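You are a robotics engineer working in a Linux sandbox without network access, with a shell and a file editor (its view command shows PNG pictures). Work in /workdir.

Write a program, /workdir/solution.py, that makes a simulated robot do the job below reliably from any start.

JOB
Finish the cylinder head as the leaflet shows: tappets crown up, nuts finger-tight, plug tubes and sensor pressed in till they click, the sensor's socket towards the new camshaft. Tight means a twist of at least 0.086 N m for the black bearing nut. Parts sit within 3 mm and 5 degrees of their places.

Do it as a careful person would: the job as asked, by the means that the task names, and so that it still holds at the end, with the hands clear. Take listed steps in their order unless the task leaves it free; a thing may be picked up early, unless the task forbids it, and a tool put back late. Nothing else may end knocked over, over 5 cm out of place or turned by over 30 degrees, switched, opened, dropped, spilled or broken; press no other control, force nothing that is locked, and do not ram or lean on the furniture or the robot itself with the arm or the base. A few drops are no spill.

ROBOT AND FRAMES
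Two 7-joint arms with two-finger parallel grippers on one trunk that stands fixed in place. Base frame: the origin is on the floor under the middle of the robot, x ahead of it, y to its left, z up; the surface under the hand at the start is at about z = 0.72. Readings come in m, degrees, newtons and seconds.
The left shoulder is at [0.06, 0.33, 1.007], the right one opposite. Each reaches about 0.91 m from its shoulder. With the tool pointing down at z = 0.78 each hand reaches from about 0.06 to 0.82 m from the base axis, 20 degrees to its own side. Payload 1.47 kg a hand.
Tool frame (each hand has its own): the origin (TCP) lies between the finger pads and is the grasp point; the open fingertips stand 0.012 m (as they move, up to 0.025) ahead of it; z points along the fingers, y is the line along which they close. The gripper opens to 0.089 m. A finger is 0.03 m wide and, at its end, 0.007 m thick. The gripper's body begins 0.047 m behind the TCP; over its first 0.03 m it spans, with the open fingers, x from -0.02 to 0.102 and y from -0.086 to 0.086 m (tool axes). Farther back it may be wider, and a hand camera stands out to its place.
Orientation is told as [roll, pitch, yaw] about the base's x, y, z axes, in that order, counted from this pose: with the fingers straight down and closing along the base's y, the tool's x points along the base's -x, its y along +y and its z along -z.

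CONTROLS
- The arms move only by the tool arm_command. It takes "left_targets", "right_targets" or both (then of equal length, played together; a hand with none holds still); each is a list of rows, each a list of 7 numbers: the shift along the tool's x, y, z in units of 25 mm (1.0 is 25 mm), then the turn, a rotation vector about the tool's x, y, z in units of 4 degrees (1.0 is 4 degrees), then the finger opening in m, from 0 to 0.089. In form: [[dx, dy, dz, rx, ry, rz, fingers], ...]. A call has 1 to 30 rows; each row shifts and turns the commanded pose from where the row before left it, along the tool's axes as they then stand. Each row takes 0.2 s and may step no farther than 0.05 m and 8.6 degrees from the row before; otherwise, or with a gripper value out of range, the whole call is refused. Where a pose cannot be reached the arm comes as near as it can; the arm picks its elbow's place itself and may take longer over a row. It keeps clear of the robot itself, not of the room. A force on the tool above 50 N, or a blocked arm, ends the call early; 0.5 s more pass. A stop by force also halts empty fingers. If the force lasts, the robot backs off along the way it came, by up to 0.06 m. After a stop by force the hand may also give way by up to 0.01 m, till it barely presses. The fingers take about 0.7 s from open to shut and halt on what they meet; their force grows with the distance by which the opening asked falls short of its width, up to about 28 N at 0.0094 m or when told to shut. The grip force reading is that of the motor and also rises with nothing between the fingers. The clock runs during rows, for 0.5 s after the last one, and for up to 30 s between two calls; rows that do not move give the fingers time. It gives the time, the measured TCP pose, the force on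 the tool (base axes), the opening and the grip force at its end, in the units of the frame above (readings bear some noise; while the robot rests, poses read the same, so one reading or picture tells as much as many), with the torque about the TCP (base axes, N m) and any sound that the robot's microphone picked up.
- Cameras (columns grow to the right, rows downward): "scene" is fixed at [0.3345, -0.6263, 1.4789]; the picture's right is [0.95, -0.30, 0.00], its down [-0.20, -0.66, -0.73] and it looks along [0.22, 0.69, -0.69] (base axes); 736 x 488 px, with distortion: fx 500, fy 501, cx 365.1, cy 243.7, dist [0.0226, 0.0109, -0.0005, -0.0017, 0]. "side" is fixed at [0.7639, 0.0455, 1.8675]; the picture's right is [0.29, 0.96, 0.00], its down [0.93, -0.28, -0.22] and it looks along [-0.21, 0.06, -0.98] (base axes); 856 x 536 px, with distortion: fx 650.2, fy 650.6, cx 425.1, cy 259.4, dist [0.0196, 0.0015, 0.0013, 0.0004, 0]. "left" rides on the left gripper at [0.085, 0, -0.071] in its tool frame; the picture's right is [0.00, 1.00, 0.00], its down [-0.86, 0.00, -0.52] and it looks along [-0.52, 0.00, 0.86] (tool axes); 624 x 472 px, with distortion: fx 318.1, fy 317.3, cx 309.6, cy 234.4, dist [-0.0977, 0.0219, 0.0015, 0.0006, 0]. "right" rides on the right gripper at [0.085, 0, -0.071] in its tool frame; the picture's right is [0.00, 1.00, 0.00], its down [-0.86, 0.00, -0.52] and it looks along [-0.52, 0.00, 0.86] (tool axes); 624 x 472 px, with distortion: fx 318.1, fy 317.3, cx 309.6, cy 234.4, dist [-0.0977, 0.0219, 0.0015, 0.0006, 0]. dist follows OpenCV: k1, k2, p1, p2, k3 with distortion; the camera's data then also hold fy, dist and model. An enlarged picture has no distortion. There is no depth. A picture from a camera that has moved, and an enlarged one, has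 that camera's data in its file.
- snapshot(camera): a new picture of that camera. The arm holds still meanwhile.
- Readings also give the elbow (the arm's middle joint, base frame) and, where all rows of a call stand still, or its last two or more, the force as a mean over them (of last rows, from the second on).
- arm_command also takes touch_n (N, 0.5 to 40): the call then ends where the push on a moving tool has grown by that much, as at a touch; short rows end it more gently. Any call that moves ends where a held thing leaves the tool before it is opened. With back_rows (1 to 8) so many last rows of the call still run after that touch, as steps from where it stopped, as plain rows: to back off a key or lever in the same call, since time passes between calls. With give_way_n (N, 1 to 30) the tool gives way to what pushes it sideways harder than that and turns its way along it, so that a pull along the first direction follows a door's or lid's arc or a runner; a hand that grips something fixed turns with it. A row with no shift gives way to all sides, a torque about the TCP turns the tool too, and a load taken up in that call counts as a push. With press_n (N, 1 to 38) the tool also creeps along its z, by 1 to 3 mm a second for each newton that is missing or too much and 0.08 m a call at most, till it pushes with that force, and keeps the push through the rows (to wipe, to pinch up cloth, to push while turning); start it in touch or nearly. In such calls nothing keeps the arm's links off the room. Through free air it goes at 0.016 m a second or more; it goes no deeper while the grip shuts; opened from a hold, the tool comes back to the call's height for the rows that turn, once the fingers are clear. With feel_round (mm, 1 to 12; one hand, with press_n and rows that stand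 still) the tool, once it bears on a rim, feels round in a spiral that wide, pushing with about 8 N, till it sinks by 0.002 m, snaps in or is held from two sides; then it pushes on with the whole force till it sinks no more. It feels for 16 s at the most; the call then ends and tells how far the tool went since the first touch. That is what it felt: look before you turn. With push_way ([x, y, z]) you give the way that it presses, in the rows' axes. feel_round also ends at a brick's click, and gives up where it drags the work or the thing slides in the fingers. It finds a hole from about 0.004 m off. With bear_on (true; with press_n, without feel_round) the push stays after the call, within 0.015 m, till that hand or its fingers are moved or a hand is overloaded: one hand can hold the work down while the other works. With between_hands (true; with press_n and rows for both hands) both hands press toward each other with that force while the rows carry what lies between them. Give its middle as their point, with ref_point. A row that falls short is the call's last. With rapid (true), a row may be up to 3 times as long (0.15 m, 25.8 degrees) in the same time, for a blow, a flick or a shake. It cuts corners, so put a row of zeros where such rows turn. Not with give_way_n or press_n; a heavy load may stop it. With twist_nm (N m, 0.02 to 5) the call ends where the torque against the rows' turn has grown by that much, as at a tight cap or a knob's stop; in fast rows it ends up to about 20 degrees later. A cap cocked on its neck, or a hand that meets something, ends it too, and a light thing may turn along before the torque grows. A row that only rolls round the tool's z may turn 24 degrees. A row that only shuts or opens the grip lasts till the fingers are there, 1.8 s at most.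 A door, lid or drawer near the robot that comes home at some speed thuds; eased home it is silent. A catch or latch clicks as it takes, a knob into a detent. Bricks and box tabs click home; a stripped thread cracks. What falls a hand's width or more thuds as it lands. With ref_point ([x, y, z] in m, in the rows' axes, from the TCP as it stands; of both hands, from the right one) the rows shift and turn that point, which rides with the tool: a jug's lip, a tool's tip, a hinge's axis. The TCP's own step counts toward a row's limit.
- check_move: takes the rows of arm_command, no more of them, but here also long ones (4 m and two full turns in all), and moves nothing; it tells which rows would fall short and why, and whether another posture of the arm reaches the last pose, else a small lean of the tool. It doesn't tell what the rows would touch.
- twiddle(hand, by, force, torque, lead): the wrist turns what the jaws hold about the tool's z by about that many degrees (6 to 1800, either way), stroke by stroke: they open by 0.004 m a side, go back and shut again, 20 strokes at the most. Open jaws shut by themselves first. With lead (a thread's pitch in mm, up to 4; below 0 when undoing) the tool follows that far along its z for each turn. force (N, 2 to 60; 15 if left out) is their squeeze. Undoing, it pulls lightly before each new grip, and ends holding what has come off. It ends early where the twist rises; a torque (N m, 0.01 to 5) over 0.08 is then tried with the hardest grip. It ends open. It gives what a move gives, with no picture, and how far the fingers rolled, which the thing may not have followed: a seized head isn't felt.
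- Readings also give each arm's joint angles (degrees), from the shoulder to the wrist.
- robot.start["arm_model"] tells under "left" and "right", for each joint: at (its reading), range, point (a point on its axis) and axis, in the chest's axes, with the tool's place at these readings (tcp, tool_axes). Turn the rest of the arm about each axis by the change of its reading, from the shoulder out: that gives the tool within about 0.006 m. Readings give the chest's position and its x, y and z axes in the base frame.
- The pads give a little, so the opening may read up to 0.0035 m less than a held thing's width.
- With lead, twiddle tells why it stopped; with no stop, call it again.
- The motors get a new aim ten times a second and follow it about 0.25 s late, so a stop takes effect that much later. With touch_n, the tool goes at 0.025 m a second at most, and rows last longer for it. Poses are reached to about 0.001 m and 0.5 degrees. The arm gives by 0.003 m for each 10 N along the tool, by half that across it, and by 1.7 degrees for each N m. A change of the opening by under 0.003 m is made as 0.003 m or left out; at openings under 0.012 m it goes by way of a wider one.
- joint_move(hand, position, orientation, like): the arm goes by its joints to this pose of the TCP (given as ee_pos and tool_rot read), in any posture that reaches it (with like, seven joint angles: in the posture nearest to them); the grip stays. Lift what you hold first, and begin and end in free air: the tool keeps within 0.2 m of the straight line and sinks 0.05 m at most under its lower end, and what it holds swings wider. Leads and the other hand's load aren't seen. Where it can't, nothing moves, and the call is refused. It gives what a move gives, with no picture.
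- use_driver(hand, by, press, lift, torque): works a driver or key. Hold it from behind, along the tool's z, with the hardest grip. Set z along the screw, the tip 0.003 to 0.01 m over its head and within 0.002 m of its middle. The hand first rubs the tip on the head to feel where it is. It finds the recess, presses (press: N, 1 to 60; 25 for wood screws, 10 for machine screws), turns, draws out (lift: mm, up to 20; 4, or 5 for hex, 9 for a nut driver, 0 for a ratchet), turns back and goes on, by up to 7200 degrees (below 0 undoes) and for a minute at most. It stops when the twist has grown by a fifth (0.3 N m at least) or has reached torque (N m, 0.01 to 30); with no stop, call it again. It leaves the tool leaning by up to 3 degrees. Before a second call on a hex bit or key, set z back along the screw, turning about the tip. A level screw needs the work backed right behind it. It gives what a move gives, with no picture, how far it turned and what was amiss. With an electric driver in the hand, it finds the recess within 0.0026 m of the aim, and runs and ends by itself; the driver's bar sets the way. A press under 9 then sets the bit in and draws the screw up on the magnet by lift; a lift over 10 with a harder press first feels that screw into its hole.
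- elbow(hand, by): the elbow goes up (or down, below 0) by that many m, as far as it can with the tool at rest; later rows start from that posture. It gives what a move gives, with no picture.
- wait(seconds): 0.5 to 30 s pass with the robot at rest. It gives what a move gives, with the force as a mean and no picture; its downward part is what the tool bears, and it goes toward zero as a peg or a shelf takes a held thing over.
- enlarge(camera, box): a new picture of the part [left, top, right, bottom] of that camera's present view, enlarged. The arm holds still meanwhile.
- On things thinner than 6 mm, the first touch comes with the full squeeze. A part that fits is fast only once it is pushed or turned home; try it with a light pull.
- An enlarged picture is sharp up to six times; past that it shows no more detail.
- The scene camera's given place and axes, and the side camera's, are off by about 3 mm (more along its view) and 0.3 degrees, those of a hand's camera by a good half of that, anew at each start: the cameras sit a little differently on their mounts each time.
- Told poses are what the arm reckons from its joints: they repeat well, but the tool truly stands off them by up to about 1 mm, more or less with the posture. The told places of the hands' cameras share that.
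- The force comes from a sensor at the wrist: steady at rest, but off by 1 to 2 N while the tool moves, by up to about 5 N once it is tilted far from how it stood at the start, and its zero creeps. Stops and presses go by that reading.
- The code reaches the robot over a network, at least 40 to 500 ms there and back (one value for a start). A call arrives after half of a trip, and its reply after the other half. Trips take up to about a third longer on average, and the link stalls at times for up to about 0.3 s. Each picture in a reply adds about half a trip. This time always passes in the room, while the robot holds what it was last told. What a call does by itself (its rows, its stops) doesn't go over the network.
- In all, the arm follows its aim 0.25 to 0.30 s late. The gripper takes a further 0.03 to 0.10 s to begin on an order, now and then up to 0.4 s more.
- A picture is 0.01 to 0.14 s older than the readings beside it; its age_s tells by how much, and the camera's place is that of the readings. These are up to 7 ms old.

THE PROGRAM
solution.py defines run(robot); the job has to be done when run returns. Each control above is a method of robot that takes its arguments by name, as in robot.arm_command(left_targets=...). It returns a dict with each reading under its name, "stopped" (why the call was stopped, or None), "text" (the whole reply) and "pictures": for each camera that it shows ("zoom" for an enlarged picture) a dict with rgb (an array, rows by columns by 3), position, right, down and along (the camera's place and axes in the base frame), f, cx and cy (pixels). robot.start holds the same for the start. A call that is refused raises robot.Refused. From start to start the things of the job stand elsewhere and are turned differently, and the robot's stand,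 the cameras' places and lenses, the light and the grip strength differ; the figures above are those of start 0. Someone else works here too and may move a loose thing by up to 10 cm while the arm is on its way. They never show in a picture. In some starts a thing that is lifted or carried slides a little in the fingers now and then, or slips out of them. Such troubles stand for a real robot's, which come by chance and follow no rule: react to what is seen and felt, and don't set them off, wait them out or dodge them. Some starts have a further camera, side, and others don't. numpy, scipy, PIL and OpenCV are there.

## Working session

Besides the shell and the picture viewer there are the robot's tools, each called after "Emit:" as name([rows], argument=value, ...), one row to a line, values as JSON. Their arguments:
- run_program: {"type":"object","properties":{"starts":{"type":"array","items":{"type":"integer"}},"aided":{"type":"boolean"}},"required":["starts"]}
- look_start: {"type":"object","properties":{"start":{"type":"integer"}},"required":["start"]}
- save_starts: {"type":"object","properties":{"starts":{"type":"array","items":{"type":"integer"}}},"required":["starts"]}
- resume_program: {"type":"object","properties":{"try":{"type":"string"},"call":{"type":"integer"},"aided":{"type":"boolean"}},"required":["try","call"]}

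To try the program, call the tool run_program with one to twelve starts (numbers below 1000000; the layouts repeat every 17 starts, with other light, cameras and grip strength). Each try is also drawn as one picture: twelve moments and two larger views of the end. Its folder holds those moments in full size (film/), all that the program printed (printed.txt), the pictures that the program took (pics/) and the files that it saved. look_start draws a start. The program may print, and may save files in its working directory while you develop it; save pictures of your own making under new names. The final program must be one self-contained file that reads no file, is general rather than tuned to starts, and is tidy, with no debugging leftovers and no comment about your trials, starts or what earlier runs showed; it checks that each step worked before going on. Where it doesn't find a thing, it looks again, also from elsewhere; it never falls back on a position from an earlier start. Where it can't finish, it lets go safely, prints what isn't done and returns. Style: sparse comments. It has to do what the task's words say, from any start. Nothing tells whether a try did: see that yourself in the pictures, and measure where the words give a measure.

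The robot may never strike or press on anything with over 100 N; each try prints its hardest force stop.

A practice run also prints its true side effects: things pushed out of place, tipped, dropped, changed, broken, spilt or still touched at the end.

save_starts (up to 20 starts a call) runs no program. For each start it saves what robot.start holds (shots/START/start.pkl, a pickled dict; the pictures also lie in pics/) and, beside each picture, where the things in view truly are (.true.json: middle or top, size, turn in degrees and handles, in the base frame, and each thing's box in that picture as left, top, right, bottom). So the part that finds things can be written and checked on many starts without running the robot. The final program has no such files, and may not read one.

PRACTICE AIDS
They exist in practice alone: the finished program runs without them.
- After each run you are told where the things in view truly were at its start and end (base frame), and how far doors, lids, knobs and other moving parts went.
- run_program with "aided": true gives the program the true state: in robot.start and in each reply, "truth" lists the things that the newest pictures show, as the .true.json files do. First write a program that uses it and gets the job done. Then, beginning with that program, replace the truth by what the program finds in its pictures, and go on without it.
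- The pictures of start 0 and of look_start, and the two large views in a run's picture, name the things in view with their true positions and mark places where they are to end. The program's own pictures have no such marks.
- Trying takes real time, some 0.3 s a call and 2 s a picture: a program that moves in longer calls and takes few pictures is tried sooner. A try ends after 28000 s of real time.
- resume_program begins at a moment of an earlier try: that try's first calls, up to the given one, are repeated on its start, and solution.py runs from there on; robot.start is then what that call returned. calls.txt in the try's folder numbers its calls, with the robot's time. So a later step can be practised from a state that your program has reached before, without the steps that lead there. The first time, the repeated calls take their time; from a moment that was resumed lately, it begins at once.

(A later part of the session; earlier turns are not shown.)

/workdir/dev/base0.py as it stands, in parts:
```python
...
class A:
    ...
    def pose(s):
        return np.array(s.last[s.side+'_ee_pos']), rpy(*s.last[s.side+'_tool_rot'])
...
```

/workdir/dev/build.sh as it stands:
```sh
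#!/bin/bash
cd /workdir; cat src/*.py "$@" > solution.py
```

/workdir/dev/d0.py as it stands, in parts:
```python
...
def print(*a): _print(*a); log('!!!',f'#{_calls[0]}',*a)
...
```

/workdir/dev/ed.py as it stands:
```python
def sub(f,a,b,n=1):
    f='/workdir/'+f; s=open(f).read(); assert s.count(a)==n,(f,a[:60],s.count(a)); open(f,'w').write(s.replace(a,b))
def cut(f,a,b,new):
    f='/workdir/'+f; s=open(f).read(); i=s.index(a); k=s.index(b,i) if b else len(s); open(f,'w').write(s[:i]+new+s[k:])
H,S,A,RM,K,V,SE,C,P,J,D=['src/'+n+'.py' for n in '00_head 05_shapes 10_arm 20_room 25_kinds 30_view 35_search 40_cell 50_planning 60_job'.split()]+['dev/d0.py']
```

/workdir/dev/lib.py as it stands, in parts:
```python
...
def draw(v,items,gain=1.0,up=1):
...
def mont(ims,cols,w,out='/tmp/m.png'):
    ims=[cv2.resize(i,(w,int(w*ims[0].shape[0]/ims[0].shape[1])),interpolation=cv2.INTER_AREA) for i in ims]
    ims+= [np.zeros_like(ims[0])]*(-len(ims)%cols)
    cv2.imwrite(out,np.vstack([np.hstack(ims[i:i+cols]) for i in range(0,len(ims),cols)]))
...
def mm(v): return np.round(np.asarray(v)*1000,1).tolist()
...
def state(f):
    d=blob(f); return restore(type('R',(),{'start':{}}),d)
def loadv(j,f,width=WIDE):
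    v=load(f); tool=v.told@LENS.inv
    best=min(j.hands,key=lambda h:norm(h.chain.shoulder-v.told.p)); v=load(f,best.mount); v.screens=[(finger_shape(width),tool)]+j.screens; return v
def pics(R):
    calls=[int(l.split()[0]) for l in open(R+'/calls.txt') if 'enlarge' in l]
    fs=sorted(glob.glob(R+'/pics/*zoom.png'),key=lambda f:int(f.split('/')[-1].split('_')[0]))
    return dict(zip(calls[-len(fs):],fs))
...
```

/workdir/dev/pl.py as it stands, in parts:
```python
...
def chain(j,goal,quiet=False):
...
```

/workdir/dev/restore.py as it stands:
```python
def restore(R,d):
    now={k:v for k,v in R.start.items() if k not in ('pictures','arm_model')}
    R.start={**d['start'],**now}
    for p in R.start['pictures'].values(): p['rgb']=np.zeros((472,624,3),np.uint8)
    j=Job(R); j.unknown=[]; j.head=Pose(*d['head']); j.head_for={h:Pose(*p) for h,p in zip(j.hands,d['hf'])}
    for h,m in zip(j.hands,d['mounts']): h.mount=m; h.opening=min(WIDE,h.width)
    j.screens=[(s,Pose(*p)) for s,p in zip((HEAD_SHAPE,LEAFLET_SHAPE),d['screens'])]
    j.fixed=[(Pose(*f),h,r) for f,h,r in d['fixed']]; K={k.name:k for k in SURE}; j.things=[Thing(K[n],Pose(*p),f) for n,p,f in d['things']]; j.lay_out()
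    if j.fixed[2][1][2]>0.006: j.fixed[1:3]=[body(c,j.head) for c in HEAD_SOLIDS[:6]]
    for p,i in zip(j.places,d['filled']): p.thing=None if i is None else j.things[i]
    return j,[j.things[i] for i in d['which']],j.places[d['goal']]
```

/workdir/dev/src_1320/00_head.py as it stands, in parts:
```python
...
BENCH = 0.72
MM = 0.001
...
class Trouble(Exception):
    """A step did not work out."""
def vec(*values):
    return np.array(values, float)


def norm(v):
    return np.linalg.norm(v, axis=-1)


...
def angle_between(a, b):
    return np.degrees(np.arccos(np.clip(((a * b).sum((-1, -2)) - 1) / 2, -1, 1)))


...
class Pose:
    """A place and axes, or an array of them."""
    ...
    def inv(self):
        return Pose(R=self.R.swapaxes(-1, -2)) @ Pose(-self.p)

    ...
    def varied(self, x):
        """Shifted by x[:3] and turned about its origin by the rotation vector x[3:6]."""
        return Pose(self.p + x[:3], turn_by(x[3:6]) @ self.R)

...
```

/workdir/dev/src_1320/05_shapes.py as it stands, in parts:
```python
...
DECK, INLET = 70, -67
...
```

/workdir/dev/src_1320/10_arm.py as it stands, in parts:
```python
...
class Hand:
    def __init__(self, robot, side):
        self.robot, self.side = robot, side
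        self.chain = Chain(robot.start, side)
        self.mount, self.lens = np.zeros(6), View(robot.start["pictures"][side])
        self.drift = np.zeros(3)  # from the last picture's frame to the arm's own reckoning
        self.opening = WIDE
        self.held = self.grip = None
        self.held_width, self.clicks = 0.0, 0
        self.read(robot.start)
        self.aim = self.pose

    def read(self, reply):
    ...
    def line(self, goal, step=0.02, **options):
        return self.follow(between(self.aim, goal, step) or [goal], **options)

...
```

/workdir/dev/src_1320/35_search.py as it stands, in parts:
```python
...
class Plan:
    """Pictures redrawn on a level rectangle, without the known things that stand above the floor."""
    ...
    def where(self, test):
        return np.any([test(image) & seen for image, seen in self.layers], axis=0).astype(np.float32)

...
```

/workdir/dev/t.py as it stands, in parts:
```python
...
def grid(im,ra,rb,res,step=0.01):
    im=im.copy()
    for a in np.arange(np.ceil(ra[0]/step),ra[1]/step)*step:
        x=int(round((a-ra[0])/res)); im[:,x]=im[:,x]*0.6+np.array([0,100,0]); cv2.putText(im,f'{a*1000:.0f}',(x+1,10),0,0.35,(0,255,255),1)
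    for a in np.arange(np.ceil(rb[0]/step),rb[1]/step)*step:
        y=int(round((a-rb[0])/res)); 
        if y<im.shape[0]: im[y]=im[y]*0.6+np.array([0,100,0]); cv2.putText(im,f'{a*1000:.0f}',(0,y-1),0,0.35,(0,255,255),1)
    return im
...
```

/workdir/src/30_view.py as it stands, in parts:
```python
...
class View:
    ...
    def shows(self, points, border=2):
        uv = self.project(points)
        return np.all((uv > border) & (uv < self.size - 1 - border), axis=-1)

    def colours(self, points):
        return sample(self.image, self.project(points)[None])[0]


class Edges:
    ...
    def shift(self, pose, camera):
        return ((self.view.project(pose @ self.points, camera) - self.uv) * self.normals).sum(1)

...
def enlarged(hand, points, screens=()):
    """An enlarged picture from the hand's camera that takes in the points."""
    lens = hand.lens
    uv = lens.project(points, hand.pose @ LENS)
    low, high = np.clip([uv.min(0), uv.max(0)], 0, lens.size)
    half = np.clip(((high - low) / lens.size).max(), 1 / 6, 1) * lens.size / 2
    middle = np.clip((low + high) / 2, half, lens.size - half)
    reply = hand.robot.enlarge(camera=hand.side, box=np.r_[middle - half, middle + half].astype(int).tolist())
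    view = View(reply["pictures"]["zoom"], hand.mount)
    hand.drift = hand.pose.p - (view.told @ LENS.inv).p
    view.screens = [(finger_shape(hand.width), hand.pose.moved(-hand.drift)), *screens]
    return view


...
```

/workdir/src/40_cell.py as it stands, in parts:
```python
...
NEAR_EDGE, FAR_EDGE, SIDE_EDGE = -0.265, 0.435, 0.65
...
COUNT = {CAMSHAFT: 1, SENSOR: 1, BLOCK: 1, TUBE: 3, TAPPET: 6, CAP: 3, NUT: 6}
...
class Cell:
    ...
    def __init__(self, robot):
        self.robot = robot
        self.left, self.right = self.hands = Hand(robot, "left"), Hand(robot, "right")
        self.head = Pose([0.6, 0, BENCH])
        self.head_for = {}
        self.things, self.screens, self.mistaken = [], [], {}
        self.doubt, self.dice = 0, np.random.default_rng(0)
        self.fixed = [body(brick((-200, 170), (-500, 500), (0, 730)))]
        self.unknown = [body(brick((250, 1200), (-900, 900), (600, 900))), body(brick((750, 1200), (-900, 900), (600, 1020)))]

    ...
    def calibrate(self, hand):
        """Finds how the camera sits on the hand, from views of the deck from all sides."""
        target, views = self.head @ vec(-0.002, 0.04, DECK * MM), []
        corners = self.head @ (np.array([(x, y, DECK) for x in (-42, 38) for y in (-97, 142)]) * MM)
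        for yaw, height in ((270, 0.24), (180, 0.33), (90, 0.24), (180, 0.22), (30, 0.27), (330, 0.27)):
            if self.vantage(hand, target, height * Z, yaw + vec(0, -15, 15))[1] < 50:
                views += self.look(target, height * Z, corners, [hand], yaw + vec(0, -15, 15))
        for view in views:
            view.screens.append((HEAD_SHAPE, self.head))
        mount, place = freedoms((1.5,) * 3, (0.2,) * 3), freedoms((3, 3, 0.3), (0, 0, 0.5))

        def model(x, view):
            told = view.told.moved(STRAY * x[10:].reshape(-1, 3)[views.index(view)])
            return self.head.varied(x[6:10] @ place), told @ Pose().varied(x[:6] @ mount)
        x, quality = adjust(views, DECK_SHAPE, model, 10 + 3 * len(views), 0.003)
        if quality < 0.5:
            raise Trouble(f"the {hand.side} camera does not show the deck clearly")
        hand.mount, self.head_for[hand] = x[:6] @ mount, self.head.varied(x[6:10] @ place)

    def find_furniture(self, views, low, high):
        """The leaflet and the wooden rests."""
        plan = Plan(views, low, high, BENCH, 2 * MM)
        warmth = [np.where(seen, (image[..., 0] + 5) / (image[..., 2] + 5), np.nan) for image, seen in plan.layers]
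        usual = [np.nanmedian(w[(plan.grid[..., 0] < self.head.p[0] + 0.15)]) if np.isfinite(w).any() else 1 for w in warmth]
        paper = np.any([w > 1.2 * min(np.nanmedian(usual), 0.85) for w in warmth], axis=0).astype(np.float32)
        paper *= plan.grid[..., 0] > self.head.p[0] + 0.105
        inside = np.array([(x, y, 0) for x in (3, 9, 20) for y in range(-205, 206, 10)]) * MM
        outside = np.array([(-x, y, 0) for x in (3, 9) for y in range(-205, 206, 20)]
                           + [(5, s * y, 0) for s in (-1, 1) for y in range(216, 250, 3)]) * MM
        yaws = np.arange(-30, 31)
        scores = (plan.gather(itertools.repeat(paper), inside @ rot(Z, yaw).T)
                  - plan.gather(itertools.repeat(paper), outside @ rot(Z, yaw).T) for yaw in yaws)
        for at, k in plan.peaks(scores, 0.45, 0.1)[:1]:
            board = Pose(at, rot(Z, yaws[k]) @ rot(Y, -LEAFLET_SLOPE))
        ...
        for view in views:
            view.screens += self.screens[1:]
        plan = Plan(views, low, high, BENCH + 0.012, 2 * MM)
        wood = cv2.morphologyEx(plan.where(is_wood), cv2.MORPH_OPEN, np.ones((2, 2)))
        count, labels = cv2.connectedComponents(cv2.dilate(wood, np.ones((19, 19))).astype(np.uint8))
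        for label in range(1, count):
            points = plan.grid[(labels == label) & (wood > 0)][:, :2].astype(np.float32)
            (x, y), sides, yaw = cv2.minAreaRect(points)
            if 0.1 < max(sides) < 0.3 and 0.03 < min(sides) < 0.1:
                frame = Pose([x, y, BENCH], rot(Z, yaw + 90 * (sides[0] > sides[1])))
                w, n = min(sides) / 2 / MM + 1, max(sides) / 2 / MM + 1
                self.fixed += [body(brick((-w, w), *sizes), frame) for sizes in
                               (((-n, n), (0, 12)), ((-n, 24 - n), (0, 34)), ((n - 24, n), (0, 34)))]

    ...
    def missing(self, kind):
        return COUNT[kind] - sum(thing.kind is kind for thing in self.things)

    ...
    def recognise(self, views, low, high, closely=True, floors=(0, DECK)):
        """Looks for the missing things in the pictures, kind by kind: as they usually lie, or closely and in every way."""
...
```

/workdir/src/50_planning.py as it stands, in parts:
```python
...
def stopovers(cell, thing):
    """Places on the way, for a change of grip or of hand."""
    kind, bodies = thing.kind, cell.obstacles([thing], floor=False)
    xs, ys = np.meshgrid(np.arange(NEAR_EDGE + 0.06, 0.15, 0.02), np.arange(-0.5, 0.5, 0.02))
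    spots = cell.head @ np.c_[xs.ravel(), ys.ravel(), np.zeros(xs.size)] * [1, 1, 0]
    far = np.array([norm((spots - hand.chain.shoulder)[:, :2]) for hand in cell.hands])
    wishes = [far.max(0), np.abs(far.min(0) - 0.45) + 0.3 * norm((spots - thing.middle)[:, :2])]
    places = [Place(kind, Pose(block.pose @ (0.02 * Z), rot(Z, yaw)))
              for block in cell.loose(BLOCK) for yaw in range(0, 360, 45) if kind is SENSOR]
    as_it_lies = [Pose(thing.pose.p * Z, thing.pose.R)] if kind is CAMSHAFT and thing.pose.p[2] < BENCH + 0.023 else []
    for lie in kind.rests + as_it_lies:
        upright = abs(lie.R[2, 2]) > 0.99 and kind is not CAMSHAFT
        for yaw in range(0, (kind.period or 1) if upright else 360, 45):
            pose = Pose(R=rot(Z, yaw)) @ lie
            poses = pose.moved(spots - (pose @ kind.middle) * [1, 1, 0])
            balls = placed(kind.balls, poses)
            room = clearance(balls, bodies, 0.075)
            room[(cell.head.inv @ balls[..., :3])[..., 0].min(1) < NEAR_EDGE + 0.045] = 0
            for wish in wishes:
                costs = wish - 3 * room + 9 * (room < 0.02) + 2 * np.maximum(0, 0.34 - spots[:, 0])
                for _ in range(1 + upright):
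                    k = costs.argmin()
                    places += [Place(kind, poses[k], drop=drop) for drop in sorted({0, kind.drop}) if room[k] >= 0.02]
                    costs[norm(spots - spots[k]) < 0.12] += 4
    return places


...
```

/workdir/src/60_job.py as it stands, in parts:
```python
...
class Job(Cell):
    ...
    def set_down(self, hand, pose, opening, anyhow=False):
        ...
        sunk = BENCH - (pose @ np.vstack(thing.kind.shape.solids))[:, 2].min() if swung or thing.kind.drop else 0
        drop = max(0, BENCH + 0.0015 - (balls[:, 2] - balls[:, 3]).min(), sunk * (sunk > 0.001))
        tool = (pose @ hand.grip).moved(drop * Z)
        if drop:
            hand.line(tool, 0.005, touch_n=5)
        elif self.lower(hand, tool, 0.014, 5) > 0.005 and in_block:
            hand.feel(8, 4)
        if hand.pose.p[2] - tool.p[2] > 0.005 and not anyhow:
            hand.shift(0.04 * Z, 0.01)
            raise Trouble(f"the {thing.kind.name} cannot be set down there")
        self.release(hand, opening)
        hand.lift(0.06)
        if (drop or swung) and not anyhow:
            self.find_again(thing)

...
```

```bash
cd /workdir/dev; cat > a.py <<'E'
from lib import *
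for R in sorted(glob.glob('../runs/03[789]_start*')+glob.glob('../runs/040_start*')):
    if not os.path.isdir(R): continue
    j,th,goal=state(sorted(glob.glob(R+'/state*'))[0])
    w=[(f,h) for f,h,r in j.fixed if abs(h[2]-0.006)<1e-4]
    print(R[-2:],[(mm(j.head.inv@f.p)[:2],mm(h)[:2]) for f,h in w],len(j.screens),end=' | ')
R='../runs/040_start88'; ps=pics(R); j,th,goal=state(sorted(glob.glob(R+'/state*'))[0])
ks=[k for k in sorted(ps) if k>=36][:8]; print(ks)
vs=[loadv(j,ps[k]) for k in ks]
vs=[v for v in vs if v.told.p[2]>1.15]
mont([draw(v,[]) for v in vs if v.shows(j.head@vec(-.188,0.01,0),-60)],3,520)
E
rm -f /tmp/m.png; python3 a.py; grep -n "def is_wood" -A4 ../src/25_kinds.py
```

```text
71 [([54.0, -105.0], [20.0, 20.0]), ([54.0, -59.0], [20.0, 20.0]), ([54.0, -23.0], [20.0, 20.0]), ([54.0, 23.0], [20.0, 20.0]), ([54.0, 59.0], [20.0, 20.0]), ([54.0, 105.0], [20.0, 20.0]), ([-187.0, -1.9], [26.0, 101.0])] 2 | 72 [([54.0, -105.0], [20.0, 20.0]), ([54.0, -59.0], [20.0, 20.0]), ([54.0, -23.0], [20.0, 20.0]), ([54.0, 23.0], [20.0, 20.0]), ([54.0, 59.0], [20.0, 20.0]), ([54.0, 105.0], [20.0, 20.0]), ([-188.0, -2.9], [27.0, 102.0])] 2 | 73 [([54.0, -105.0], [20.0, 20.0]), ([54.0, -59.0], [20.0, 20.0]), ([54.0, -23.0], [20.0, 20.0]), ([54.0, 23.0], [20.0, 20.0]), ([54.0, 59.0], [20.0, 20.0]), ([54.0, 105.0], [20.0, 20.0]), ([-187.0, -2.4], [26.0, 101.0])] 2 | 74 [([54.0, -105.0], [20.0, 20.0]), ([54.0, -59.0], [20.0, 20.0]), ([54.0, -23.0], [20.0, 20.0]), ([54.0, 23.0], [20.0, 20.0]), ([54.0, 59.0], [20.0, 20.0]), ([54.0, 105.0], [20.0, 20.0]), ([-192.0, -0.2], [33.0, 101.0])] 2 | 75 [([54.0, -105.0], [20.0, 20.0]), ([54.0, -59.0], [20.0, 20.0]), ([54.0, -23.0], [20.0, 20.0]), ([54.0, 23.0], [20.0, 20.0]), ([54.0, 59.0], [20.0, 20.0]), ([54.0, 105.0], [20.0, 20.0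]), ([-187.0, -2.1], [26.0, 101.0])] 2 | 76 [([54.0, -105.0], [20.0, 20.0]), ([54.0, -59.0], [20.0, 20.0]), ([54.0, -23.0], [20.0, 20.0]), ([54.0, 23.0], [20.0, 20.0]), ([54.0, 59.0], [20.0, 20.0]), ([54.0, 105.0], [20.0, 20.0]), ([-188.0, -2.8], [26.1, 100.9])] 2 | 77 [([54.0, -105.0], [20.0, 20.0]), ([54.0, -59.0], [20.0, 20.0]), ([54.0, -23.0], [20.0, 20.0]), ([54.0, 23.0], [20.0, 20.0]), ([54.0, 59.0], [20.0, 20.0]), ([54.0, 105.0], [20.0, 20.0]), ([-188.0, 1.8], [27.0, 103.0])] 2 | 78 [([54.0, -105.0], [20.0, 20.0]), ([54.0, -59.0], [20.0, 20.0]), ([54.0, -23.0], [20.0, 20.0]), ([54.0, 23.0], [20.0, 20.0]), ([54.0, 59.0], [20.0, 20.0]), ([54.0, 105.0], [20.0, 20.0]), ([-188.0, 2.3], [27.0, 105.0])] 2 | 79 [([54.0, -105.0], [20.0, 20.0]), ([54.0, -59.0], [20.0, 20.0]), ([54.0, -23.0], [20.0, 20.0]), ([54.0, 23.0], [20.0, 20.0]), ([54.0, 59.0], [20.0, 20.0]), ([54.0, 105.0], [20.0, 20.0]), ([-186.0, 0.1], [27.0, 101.0])] 2 | 80 [([54.0, -105.0], [20.0, 20.0]), ([54.0, -59.0], [20.0, 20.0]), ([54.0, -23.0], [20.0, 20.0]), ([54.0, 23.0], [20.0, 20.0]), ([54.0, 59.0], [20.0, 20.0]), ([54.0, 105.0], [20.0, 20.0]), ([-187.0, -1.1], [28.0, 102.0])] 2 | 81 [([54.0, -105.0], [20.0, 20.0]), ([54.0, -59.0], [20.0, 20.0]), ([54.0, -23.0], [20.0, 20.0]), ([54.0, 23.0], [20.0, 20.0]), ([54.0, 59.0], [20.0, 20.0]), ([54.0, 105.0], [20.0, 20.0]), ([-186.0, -1.6], [27.0, 101.0])] 2 | 82 [([54.0, -105.0], [20.0, 20.0]), ([54.0, -59.0], [20.0, 20.0]), ([54.0, -23.0], [20.0, 20.0]), ([54.0, 23.0], [20.0, 20.0]), ([54.0, 59.0], [20.0, 20.0]), ([54.0, 105.0], [20.0, 20.0]), ([-187.1, 3.8], [27.1, 104.1])] 2 | 83 [([54.0, -105.0], [20.0, 20.0]), ([54.0, -59.0], [20.0, 20.0]), ([54.0, -23.0], [20.0, 20.0]), ([54.0, 23.0], [20.0, 20.0]), ([54.0, 59.0], [20.0, 20.0]), ([54.0, 105.0], [20.0, 20.0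])] 2 | 84 [([54.0, -105.0], [20.0, 20.0]), ([54.0, -59.0], [20.0, 20.0]), ([54.0, -23.0], [20.0, 20.0]), ([54.0, 23.0], [20.0, 20.0]), ([54.0, 59.0], [20.0, 20.0]), ([54.0, 105.0], [20.0, 20.0]), ([-187.0, 3.3], [26.0, 104.0])] 2 | 85 [([54.0, -105.0], [20.0, 20.0]), ([54.0, -59.0], [20.0, 20.0]), ([54.0, -23.0], [20.0, 20.0]), ([54.0, 23.0], [20.0, 20.0]), ([54.0, 59.0], [20.0, 20.0]), ([54.0, 105.0], [20.0, 20.0]), ([-187.0, 2.3], [25.0, 103.1])] 2 | 86 [([54.0, -105.0], [20.0, 20.0]), ([54.0, -59.0], [20.0, 20.0]), ([54.0, -23.0], [20.0, 20.0]), ([54.0, 23.0], [20.0, 20.0]), ([54.0, 59.0], [20.0, 20.0]), ([54.0, 105.0], [20.0, 20.0]), ([-187.0, 1.5], [26.0, 104.0])] 2 | 87 [([54.0, -105.0], [20.0, 20.0]), ([54.0, -59.0], [20.0, 20.0]), ([54.0, -23.0], [20.0, 20.0]), ([54.0, 23.0], [20.0, 20.0]), ([54.0, 59.0], [20.0, 20.0]), ([54.0, 105.0], [20.0, 20.0]), ([-188.0, -0.2], [27.0, 101.0])] 2 | 95 [([54.0, -105.0], [20.0, 20.0]), ([54.0, -59.0], [20.0, 20.0]), ([54.0, -23.0], [20.0, 20.0]), ([54.0, 23.0], [20.0, 20.0]), ([54.0, 59.0], [20.0, 20.0]), ([54.0, 105.0], [20.0, 20.0]), ([-187.0, 3.1], [26.0, 104.0])] 2 | 88 [([54.0, -105.0], [20.0, 20.0]), ([54.0, -59.0], [20.0, 20.0]), ([54.0, -23.0], [20.0, 20.0]), ([54.0, 23.0], [20.0, 20.0]), ([54.0, 59.0], [20.0, 20.0]), ([54.0, 105.0], [20.0, 20.0])] 2 | 89 [([54.0, -105.0], [20.0, 20.0]), ([54.0, -59.0], [20.0, 20.0]), ([54.0, -23.0], [20.0, 20.0]), ([54.0, 23.0], [20.0, 20.0]), ([54.0, 59.0], [20.0, 20.0]), ([54.0, 105.0], [20.0, 20.0]), ([-188.0, -0.7], [27.0, 102.0])] 2 | 90 [([54.0, -105.0], [20.0, 20.0]), ([54.0, -59.0], [20.0, 20.0]), ([54.0, -23.0], [20.0, 20.0]), ([54.0, 23.0], [20.0, 20.0]), ([54.0, 59.0], [20.0, 20.0]), ([54.0, 105.0], [20.0, 20.0]), ([-188.0, -2.6], [27.0, 99.0])] 2 | 91 [([54.0, -105.0], [20.0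, 20.0]), ([54.0, -59.0], [20.0, 20.0]), ([54.0, -23.0], [20.0, 20.0]), ([54.0, 23.0], [20.0, 20.0]), ([54.0, 59.0], [20.0, 20.0]), ([54.0, 105.0], [20.0, 20.0]), ([-192.0, -1.6], [31.0, 100.0])] 2 | 92 [([54.0, -105.0], [20.0, 20.0]), ([54.0, -59.0], [20.0, 20.0]), ([54.0, -23.0], [20.0, 20.0]), ([54.0, 23.0], [20.0, 20.0]), ([54.0, 59.0], [20.0, 20.0]), ([54.0, 105.0], [20.0, 20.0]), ([-187.0, -1.7], [26.0, 100.0])] 2 | 93 [([54.0, -105.0], [20.0, 20.0]), ([54.0, -59.0], [20.0, 20.0]), ([54.0, -23.0], [20.0, 20.0]), ([54.0, 23.0], [20.0, 20.0]), ([54.0, 59.0], [20.0, 20.0]), ([54.0, 105.0], [20.0, 20.0])] 2 | [38, 41, 44, 47, 52, 54, 59, 61]
15:def is_wood(c):
16-    return (c[..., 0] > 1.6 * c[..., 2] + 6) & (c[..., 1] > 1.15 * c[..., 2]) & ~is_red(c)
17-
18-
19-def rest(height, *turns):
```

View /tmp/m.png

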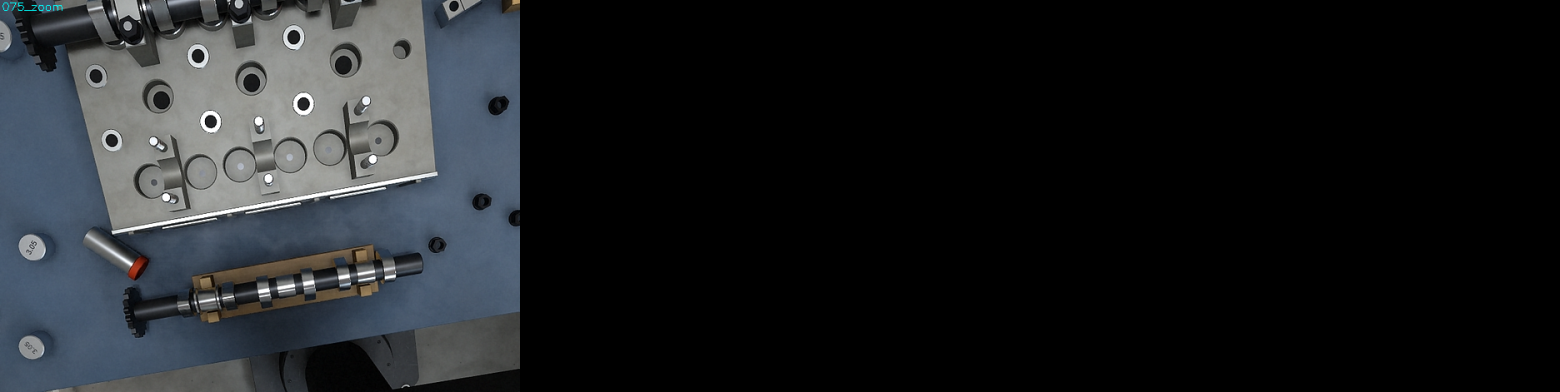

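```bash
cd /workdir/dev; sed -n 1,17p ../src/25_kinds.py; cat > a.py <<'E'
from lib import *
ims=[]
for R in ['../runs/039_start83','../runs/040_start88','../runs/040_start93']:
    ps=pics(R); j,th,goal=state(sorted(glob.glob(R+'/state*'))[0])
    vs=[loadv(j,ps[k]) for k in sorted(ps)[10:20]]
    vs=[v for v in vs if v.told.p[2]>1.15]
    low, high = j.head.p + [NEAR_EDGE - 0.015, -0.6, 0], j.head.p + [0.36, 0.6, 0]
    plan = Plan(vs, low, high, BENCH + 0.012, 2 * MM)
    w=plan.where(is_wood)
    wood = cv2.morphologyEx(w, cv2.MORPH_OPEN, np.ones((2, 2)))
    count, labels = cv2.connectedComponents(cv2.dilate(wood, np.ones((19, 19))).astype(np.uint8))
    print(len(vs),[ (mm(r[0]),mm(r[1])) for r in (cv2.minAreaRect(plan.grid[(labels == l) & (wood > 0)][:, :2].astype(np.float32)) for l in range(1,count))])
    im=np.max([i*s[...,None] for i,s in plan.layers],0)[...,::-1].copy(); im[wood>0]=(0,255,0); ims.append(im[:130,150:450].astype(np.uint8))
    print([ (v.colours(j.head@(np.array([(-168,0,12),(-168,40,12),(-208,0,12)])*MM))).round().tolist() for v in vs if v.shows(j.head@vec(-.188,0,0))])
mont(ims,3,500)
E
rm -f /tmp/m.png; python3 a.py
```

```text
PITCH, THREAD, FIRST_TURN, TIGHT = 1.25, 0.0075, 120, 0.125
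LEANS = sorted({*range(0, 360, 15), *[a + b for a in range(0, 360, 90) for b in (-7, 7)]})


def is_red(c):
    return (c[..., 0] > 1.7 * c[..., 1] + 6) & (c[..., 0] > 1.7 * c[..., 2] + 6)


def is_blue(c):
    return (c[..., 2] > 1.9 * c[..., 0] + 6) & (c[..., 2] > 1.3 * c[..., 1])


def is_wood(c):
    return (c[..., 0] > 1.6 * c[..., 2] + 6) & (c[..., 1] > 1.15 * c[..., 2]) & ~is_red(c)

6 [([328.3, -162.3], [56.0, 46.0]), ([308.3, -23.3], [2.0, 2.0]), ([571.3, -370.3], [44.0, 36.0])]
[[[110.0, 98.0, 78.0], [122.0, 111.0, 89.0], [104.0, 88.0, 64.0]]]
6 [([329.0, 17.7], [36.2, 51.8]), ([310.3, 144.3], [91.7, 47.5]), ([570.7, -168.7], [42.0, 40.0])]
[[[102.0, 85.0, 65.0], [92.0, 77.0, 57.0], [82.0, 68.0, 48.0]]]
6 [([428.6, -55.7], [46.0, 90.0]), ([428.6, 83.3], [12.0, 46.0]), ([664.6, -269.7], [38.0, 26.0])]
[[[106.0, 85.0, 69.0], [113.0, 93.0, 73.0], [90.0, 71.0, 53.0]]]
```

View /tmp/m.png

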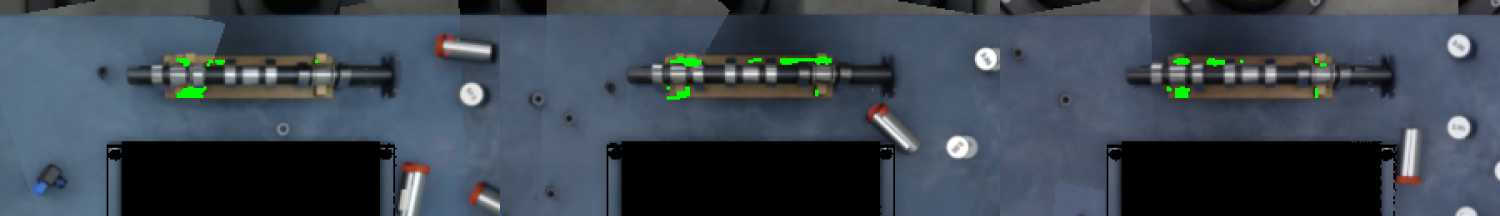

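```bash
cd /workdir/dev; grep -n "is_red\|is_blue\|is_wood" ../src/*.py | cut -c1-190 | tail -7; sed -n 126,134p ../src/25_kinds.py; cat > a.py <<'E'
from lib import *
rows=[]
for R in sorted(glob.glob('../runs/03[1-9]_start*')+glob.glob('../runs/040_start*')):
    if not os.path.isdir(R) or '034' in R or '036' in R: continue
    try: ps=pics(R); j,th,goal=state(sorted(glob.glob(R+'/state*'))[0])
    except Exception as e: continue
    vs=[loadv(j,ps[k]) for k in sorted(ps)[:21]]
    side=lambda v:min(j.hands,key=lambda h:norm(h.chain.shoulder-v.told.p)).side
    for v in [v for v in vs[8:] if v.told.p[2]>1.15]:
        bench=np.median(v.image.reshape(-1,3)[::37],0)
        for t in j.things:
            if t.kind.colour and v.shows(t.middle,15):
                c=v.colours(t.pose@(t.kind.colour[1]*MM))
                key={'plug tube':c[:,0]/c[:,1],'sensor':c[:,2]/c[:,0],'block':c[:,0]/c[:,2]}[t.kind.name]
                rows.append((R[-2:],t.kind.name,c[np.argsort(key)[int(.65*len(c))]],bench))
        P=j.head@(np.array([(x,y,12) for x in (-168,-208) for y in range(-50,51,10)])*MM)
        if v.shows(P).all(): c=v.colours(P); rows.append((R[-2:],'rests',c[np.argsort(c[:,0]/c[:,2])[len(c)//2]],bench))
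        P=j.head@(np.array([(x,y,70) for x in (-25,-15,15) for y in range(-100,101,20)])*MM)
        if v.shows(P).all(): c=v.colours(P); rows.append((R[-2:],'deck',np.median(c,0),bench))
pickle.dump(rows,open('/tmp/col.pkl','wb'))
pc=lambda a:np.percentile(a,[0,5,50,95,100])
for n in ('plug tube','sensor','block','rests','deck'):
    c=np.array([r[2] for r in rows if r[1]==n]); b=np.array([r[3] for r in rows if r[1]==n])
    print(n,len(c),'R/B',pc(c[:,0]/c[:,2]),'G/B',pc(c[:,1]/c[:,2]),'R/G',pc(c[:,0]/c[:,1]),'\n    rel R/B',pc(c[:,0]/c[:,2]/(b[:,0]/b[:,2])),'bench R/B',pc(b[:,0]/b[:,2]))
E
python3 a.py
```

```text
../src/25_kinds.py:11:def is_blue(c):
../src/25_kinds.py:15:def is_wood(c):
../src/25_kinds.py:16:    return (c[..., 0] > 1.6 * c[..., 2] + 6) & (c[..., 1] > 1.15 * c[..., 2]) & ~is_red(c)
../src/25_kinds.py:139:              (is_blue, brick((-24, -17), (-3, 3), (5, 10))))
../src/25_kinds.py:154:            (is_red, ring(12, 61, n=12)))
../src/25_kinds.py:155:BLOCK = Kind("block", BLOCK_SHAPE, [rest(0)], 90, colour=(is_wood, ring(14, 20, n=12)))
../src/40_cell.py:187:        wood = cv2.morphologyEx(plan.where(is_wood), cv2.MORPH_OPEN, np.ones((2, 2)))
    def looks_right(self, views, pose):
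        if self.colour is None:
            return True
        test, points = self.colour[0], pose @ (self.colour[1] * MM)
        return any(np.mean(test(view.colours(points)) & view.shows(points)) > 0.3 for view in views)


TAPPET = Kind("tappet", TAPPET_SHAPE, [rest(0), rest(14, (Y, 90)), rest(24, (X, 180))], 0,
              grasps((0, 0, 12), Y, -Z, 28, (0, 11), enough=10), drop=0.005)
plug tube 186 R/B [ 1.08  4.22  7.87 12.39 57.99] G/B [1.   1.3  2.21 3.04 7.86] R/G [1.   2.73 3.54 4.76 7.38] 
    rel R/B [ 1.26  4.98  9.57 14.98 63.14] bench R/B [0.64 0.68 0.83 0.97 1.03]
sensor 61 R/B [0.19 0.23 0.36 0.45 0.5 ] G/B [0.42 0.48 0.58 0.65 0.67] R/G [0.42 0.46 0.6  0.72 0.76] 
    rel R/B [0.24 0.27 0.43 0.54 0.57] bench R/B [0.66 0.68 0.83 1.01 1.23]
block 86 R/B [1.47 1.62 2.05 2.59 3.11] G/B [1.29 1.36 1.61 1.9  2.02] R/G [1.11 1.17 1.28 1.39 1.62] 
    rel R/B [1.77 1.92 2.52 2.94 3.05] bench R/B [0.65 0.71 0.85 1.02 1.23]
rests 40 R/B [1.44 1.6  1.94 2.37 2.5 ] G/B [1.25 1.32 1.48 1.75 1.87] R/G [1.13 1.2  1.29 1.39 1.4 ] 
    rel R/B [1.86 2.   2.3  2.51 2.74] bench R/B [0.67 0.7  0.85 1.01 1.09]
deck 40 R/B [0.95 1.02 1.16 1.34 1.59] G/B [1.01 1.01 1.11 1.21 1.32] R/G [0.94 0.99 1.06 1.11 1.21] 
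    rel R/B [1.25 1.32 1.4  1.47 1.51] bench R/B [0.67 0.7  0.85 1.01 1.09]
```

```bash
cd /workdir/dev; cat > a.py <<'E'
from lib import *
rows=[]
DP=np.array([(x,y,DECK) for x in (-25,-15,15) for y in range(-60,101,10)])*MM
for R in sorted(glob.glob('../runs/03[1-9]_start*')+glob.glob('../runs/040_start*')):
    if not os.path.isdir(R) or '034' in R or '036' in R: continue
    try: ps=pics(R); j,th,goal=state(sorted(glob.glob(R+'/state*'))[0])
    except Exception as e: continue
    tr={int(l.split()[0][1:]):l.split()[2] for l in open(R+'/trace.txt') if l.split()[1] in('joint','arm_c')}
    vs=[]
    for k in sorted(ps)[:21]:
        v=loadv(j,ps[k]); v.side=tr[max(c for c in tr if c<k)]; vs.append(v)
    gain={}
    for s in 'lr':
        c=np.median(np.vstack([v.colours(j.head@DP) for v in vs[1:13] if v.side==s and v.told.p[2]<1.13 and v.shows(j.head@DP).mean()>.7]),0); gain[s]=c.mean()/c
    for v in [v for v in vs[8:] if v.told.p[2]>1.15]:
        v.image*=gain[v.side].astype(np.float32)
        rows.append((R[-2:],'bench',np.median(v.image.reshape(-1,3)[::37],0)))
        for t in j.things:
            if t.kind.colour and v.shows(t.middle,15):
                c=v.colours(t.pose@(t.kind.colour[1]*MM))
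                key={'plug tube':c[:,0]/c[:,1],'sensor':c[:,2]/c[:,0],'block':c[:,0]/c[:,2]}[t.kind.name]
                rows.append((R[-2:],t.kind.name,c[np.argsort(key)[int(.65*len(c))]]))
        P=j.head@(np.array([(x,y,12) for x in (-168,-208) for y in range(-50,51,10)])*MM)
        if v.shows(P).all(): c=v.colours(P); rows.append((R[-2:],'rests',c[np.argsort(c[:,0]/c[:,2])[len(c)//2]]))
        if v.shows(j.head@DP).all(): rows.append((R[-2:],'deck',np.median(v.colours(j.head@DP),0)))
        if len(j.screens)>1:
            P=j.screens[1][1]@(np.array([(x,y,0) for x in (5,20,40) for y in range(-200,201,20)])*MM)
            if v.shows(P).sum()>10: rows.append((R[-2:],'paper',np.median(v.colours(P[v.shows(P)]),0)))
pc=lambda a:np.percentile(a,[0,5,50,95,100])
for n in ('plug tube','sensor','block','rests','deck','bench','paper'):
    c=np.array([r[2] for r in rows if r[1]==n])
    print(n,len(c),'R/B',pc(c[:,0]/c[:,2]),'G/B',pc(c[:,1]/c[:,2]),'R/G',pc(c[:,0]/c[:,1]),'B',pc(c[:,2])[[0,2]])
E
python3 a.py
```

```text
plug tube 186 R/B [ 0.92  3.63  6.62 10.17 43.57] G/B [0.89 1.18 2.   2.67 6.58] R/G [0.99 2.57 3.33 4.46 6.62] B [ 0.92 17.38]
sensor 61 R/B [0.17 0.2  0.31 0.39 0.41] G/B [0.38 0.44 0.53 0.59 0.6 ] R/G [0.41 0.45 0.58 0.66 0.69] B [ 37.46 152.16]
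block 86 R/B [1.46 1.51 1.79 2.03 2.09] G/B [1.26 1.28 1.47 1.62 1.67] R/G [1.13 1.17 1.22 1.26 1.27] B [58.41 93.28]
rests 40 R/B [1.47 1.48 1.67 1.86 1.96] G/B [1.23 1.26 1.35 1.48 1.57] R/G [1.16 1.18 1.23 1.27 1.27] B [39.1  58.96]
deck 40 R/B [0.98 0.99 1.   1.03 1.16] G/B [0.99 0.99 1.   1.02 1.11] R/G [0.99 0.99 1.   1.01 1.04] B [ 55.03 141.55]
bench 240 R/B [0.63 0.66 0.71 0.76 0.86] G/B [0.78 0.8  0.82 0.87 0.89] R/G [0.81 0.83 0.86 0.89 0.96] B [68.   96.68]
paper 85 R/B [0.72 0.89 0.98 1.05 1.1 ] G/B [0.83 0.92 0.98 1.02 1.05] R/G [0.86 0.96 1.   1.03 1.07] B [ 69.81 139.74]
```

```bash
cd /workdir/dev; cat > e_.py <<'E'
from ed import *
sub(K,'(c[..., 0] > 1.6 * c[..., 2] + 6) & (c[..., 1] > 1.15 * c[..., 2])','(c[..., 0] > 1.25 * c[..., 2] + 4) & (c[..., 1] > 1.1 * c[..., 2])')
sub(A,'''        self.mount, self.lens = np.zeros(6), View(robot.start["pictures"][side])
''','''        self.mount, self.gains, self.lens = np.zeros(6), np.ones(3), View(robot.start["pictures"][side])
''')
sub(V,'''    hand.drift = hand.pose.p''','''    view.image *= hand.gains
    hand.drift = hand.pose.p''')
sub(C,'"""Finds how the camera sits on the hand, from views of the deck from all sides."""','"""Finds how the camera sits on the hand, and its colour cast, from views of the grey deck from all sides."""')
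sub(C,'''self.head.varied(x[6:10] @ place)

''','''self.head.varied(x[6:10] @ place)
        bare = self.head @ (np.array([(x, y, DECK) for x in (-25, -15, 15) for y in range(-60, 101, 10)]) * MM)
        grey = np.median(np.vstack([view.colours(bare) for view in views]), axis=0)
        hand.gains = grey.mean() / grey

''')
cut(C,'        warmth = [np.where(seen','        paper *= plan.grid','''        paper = plan.where(lambda c: c[..., 0] + 5 > 0.86 * (c[..., 2] + 5))
''')
sub(C,'0.03 < min(sides) < 0.1:','0.03 < min(sides) < 0.13:')
sub(C,'self.things, self.screens, self.mistaken = [], [], {}','self.things, self.screens, self.bumps, self.mistaken = [], [], [], {}')
sub(J,'''            hand.shift(0.04 * Z, 0.01)
            raise Trouble(f"the {thing.kind.name} cannot be set down there")''','''            self.bumps.append(pose @ thing.kind.middle)
            hand.shift(0.04 * Z, 0.01)
            raise Trouble(f"the {thing.kind.name} cannot be set down there")''')
sub(P,'''    far = np.array([norm((spots''','''    for bump in cell.bumps:
        spots = spots[norm((spots - bump)[:, :2]) > 0.07]
    far = np.array([norm((spots''')
E
python3 e_.py; grep -n "mistaken\|__new__" restore.py d0.py | cut -c1-200; cat > a.py <<'E'
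from lib import *
DP=np.array([(x,y,DECK) for x in (-25,-15,15) for y in range(-60,101,10)])*MM
for R in sorted(glob.glob('../runs/03[1-9]_start*')+glob.glob('../runs/040_start*')):
    if not os.path.isdir(R) or '034' in R or '036' in R: continue
    ps=pics(R); j,th,goal=state(sorted(glob.glob(R+'/state*'))[0])
    tr={int(l.split()[0][1:]):l.split()[2] for l in open(R+'/trace.txt') if l.split()[1] in('joint','arm_c')}
    vs=[]; old=j.screens[1][1]; j.screens=j.screens[:1]; j.fixed=[]
    for k in sorted(ps)[:21]:
        v=loadv(j,ps[k]); v.side=tr[max(c for c in tr if c<k)]; vs.append(v)
    gain={}
    for s in 'lr':
        c=np.median(np.vstack([v.colours(j.head@DP) for v in vs[1:13] if v.side==s and v.told.p[2]<1.13 and v.shows(j.head@DP).mean()>.7]),0); gain[s]=c.mean()/c
    vs=[v for v in vs[8:] if v.told.p[2]>1.15][:6]
    for v in vs: v.image*=gain[v.side]
    low, high = j.head.p + [NEAR_EDGE - 0.015, -0.6, 0], j.head.p + [0.36, 0.6, 0]
    j.find_furniture(vs,low,high)
    w=[(f,h) for f,h,r in j.fixed if abs(h[2]-0.006)<1e-4 and h[1]<0.2]
    new=j.screens[1][1] if len(j.screens)>1 else Pose()
    print(R[-2:],*[np.r_[(j.head.inv@f.p)[:2]*1000,h[:2]*1000].round().astype(int).tolist() for f,h in w],f'{norm(new.p-old.p)*1000:.0f}/{angle_between(new.R,old.R):.0f}',end=' | ')
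E
python3 a.py
```

```text
58 [-188, -2, 27, 103] 4/0 | 59 [-188, 0, 27, 101] 2/0 | 69 [-187, 2, 28, 103] 3/1 | 70 [-186, -2, 27, 102] 0/0 | 51 [-188, 2, 27, 104] 0/0 | 54 [-187, -3, 28, 102] 3/0 | 56 [-188, -2, 27, 101] 0/0 | 61 [-186, 1, 27, 104] 4/0 | 62 [-188, 0, 27, 101] 0/0 | 63 [-188, -1, 27, 102] 2/0 | 64 [-187, -1, 28, 102] 2/1 | 65 [-188, 2, 27, 105] 0/0 | 66 [-188, -1, 27, 102] 0/1 | 67 [-187, 1, 28, 104] 0/0 | 54 [-186, -3, 27, 102] 0/1 | 65 [-187, 2, 28, 105] 0/0 | 71 [-186, -2, 28, 101] 2/0 | 72 [-188, -2, 27, 103] 2/0 | 73 [-188, -2, 27, 101] 0/0 | 74 [-192, 0, 33, 101] 8/0 | 75 [-187, -2, 28, 101] 2/1 | 76 [-188, -3, 27, 101] 0/0 | 77 [-188, 3, 27, 104] 156/1 | 78 [-188, 2, 27, 105] 0/0 | 79 [-186, 0, 27, 101] 2/0 | 80 [-187, -1, 28, 102] 0/0 | 81 [-187, -2, 28, 101] 3/0 | 82 [-188, 3, 29, 105] 6/0 | 83 [-188, -2, 27, 101] 0/0 | 84 [-188, 2, 27, 105] 3/0 | 85 [-188, 3, 27, 104] 0/0 | 86 [-188, 1, 27, 106] 0/0 | 87 [-188, 0, 27, 101] 4/1 | 95 [-187, 3, 26, 104] 2/1 | 88 [-187, -2, 28, 101] 2/0 | 89 [-188, -1, 27, 102] 0/0 | 90 [-189, -3, 28, 101] 2/0 | 91 [-193, -2, 32, 102] 6/0 | 92 [-188, -2, 27, 102] 0/0 | 93 [-187, -2, 26, 101] 3/0 | 
```

```bash
cd /workdir/dev; python3 - <<'E'
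s=open('a.py').read()
s=s.replace("sorted(glob.glob('../runs/03[1-9]_start*')+glob.glob('../runs/040_start*'))","['../runs/038_start77','../runs/037_start74']").replace("for R in","ims=[]\nfor R in")
s+='''
    plan=Plan(vs,low,high,BENCH,2*MM); im=np.max([i*s[...,None] for i,s in plan.layers],0)[...,::-1].copy().clip(0,255).astype(np.uint8)
    paper=plan.where(lambda c: c[..., 0] + 5 > 0.86 * (c[..., 2] + 5)); im[paper>0,1]=220
    for p,c in ((old,(0,0,255)),(new,(255,0,0))):
        a,b=[(((p@vec(0,y,0))-low)[1::-1]/.002).astype(int).tolist() for y in (-.213,.213)]; cv2.line(im,a,b,c,1)
    ims.append(im[130:])
mont(ims,2,700)
'''
open('t.py','w').write(s)
E
rm -f /tmp/m.png; python3 t.py
```

```text
77 [-188, 3, 27, 104] 156/1 | 74 [-192, 0, 33, 101] 8/0 | 
```

View /tmp/m.png

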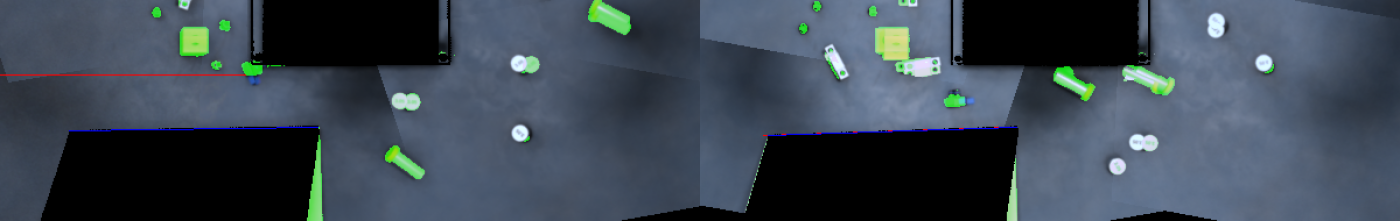

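```bash
cd /workdir/dev; python3 - <<'E'
s=open('a.py').read()
s=s.replace("sorted(glob.glob('../runs/03[1-9]_start*')+glob.glob('../runs/040_start*'))","[R for R in sorted(glob.glob('../runs/03[789]_start*')+glob.glob('../runs/040_start*')) if int(R[-2:]) in (74,77,79,82,83,85,88,90,91,93,95,71)][int(sys.argv[1])::2]")
s=s.replace("j.fixed=[]","j.fixed=[b for b in j.fixed if -0.15<(j.head.inv@b[0].p)[0]<0.12]; was=j.things; j.things=[]; j.examine=lambda t:True")
s=s[:s.index("    w=[(f,h)")]+'''    j.recognise(vs,low,high,closely=False)
    print(R[-2:],{k.name:j.missing(k) for k in COUNT if j.missing(k)},[(t.kind.name,round(d*1000)) for t in j.things if (d:=min(norm(t.middle-o.middle) for o in was if o.kind is t.kind))>0.004],flush=True)
'''
open('t.py','w').write(s)
E
(OMP_NUM_THREADS=1 timeout 575 python3 t.py 0 > /tmp/o0 2>&1 &  OMP_NUM_THREADS=1 timeout 575 python3 t.py 1 > /tmp/o1 2>&1; wait); cat /tmp/o0 /tmp/o1 | cut -c1-200
```

```text
71 {} []
77 {} []
82 {} []
85 {} []
88 {} []
91 {} [('camshaft', 9)]
74 {} []
79 {} []
83 {} []
95 {} []
90 {} []
93 {} []
```

```bash
cd /workdir; dev/build.sh dev/d0.py; cp -r src dev/src_1625
```

```text
(no output)
```

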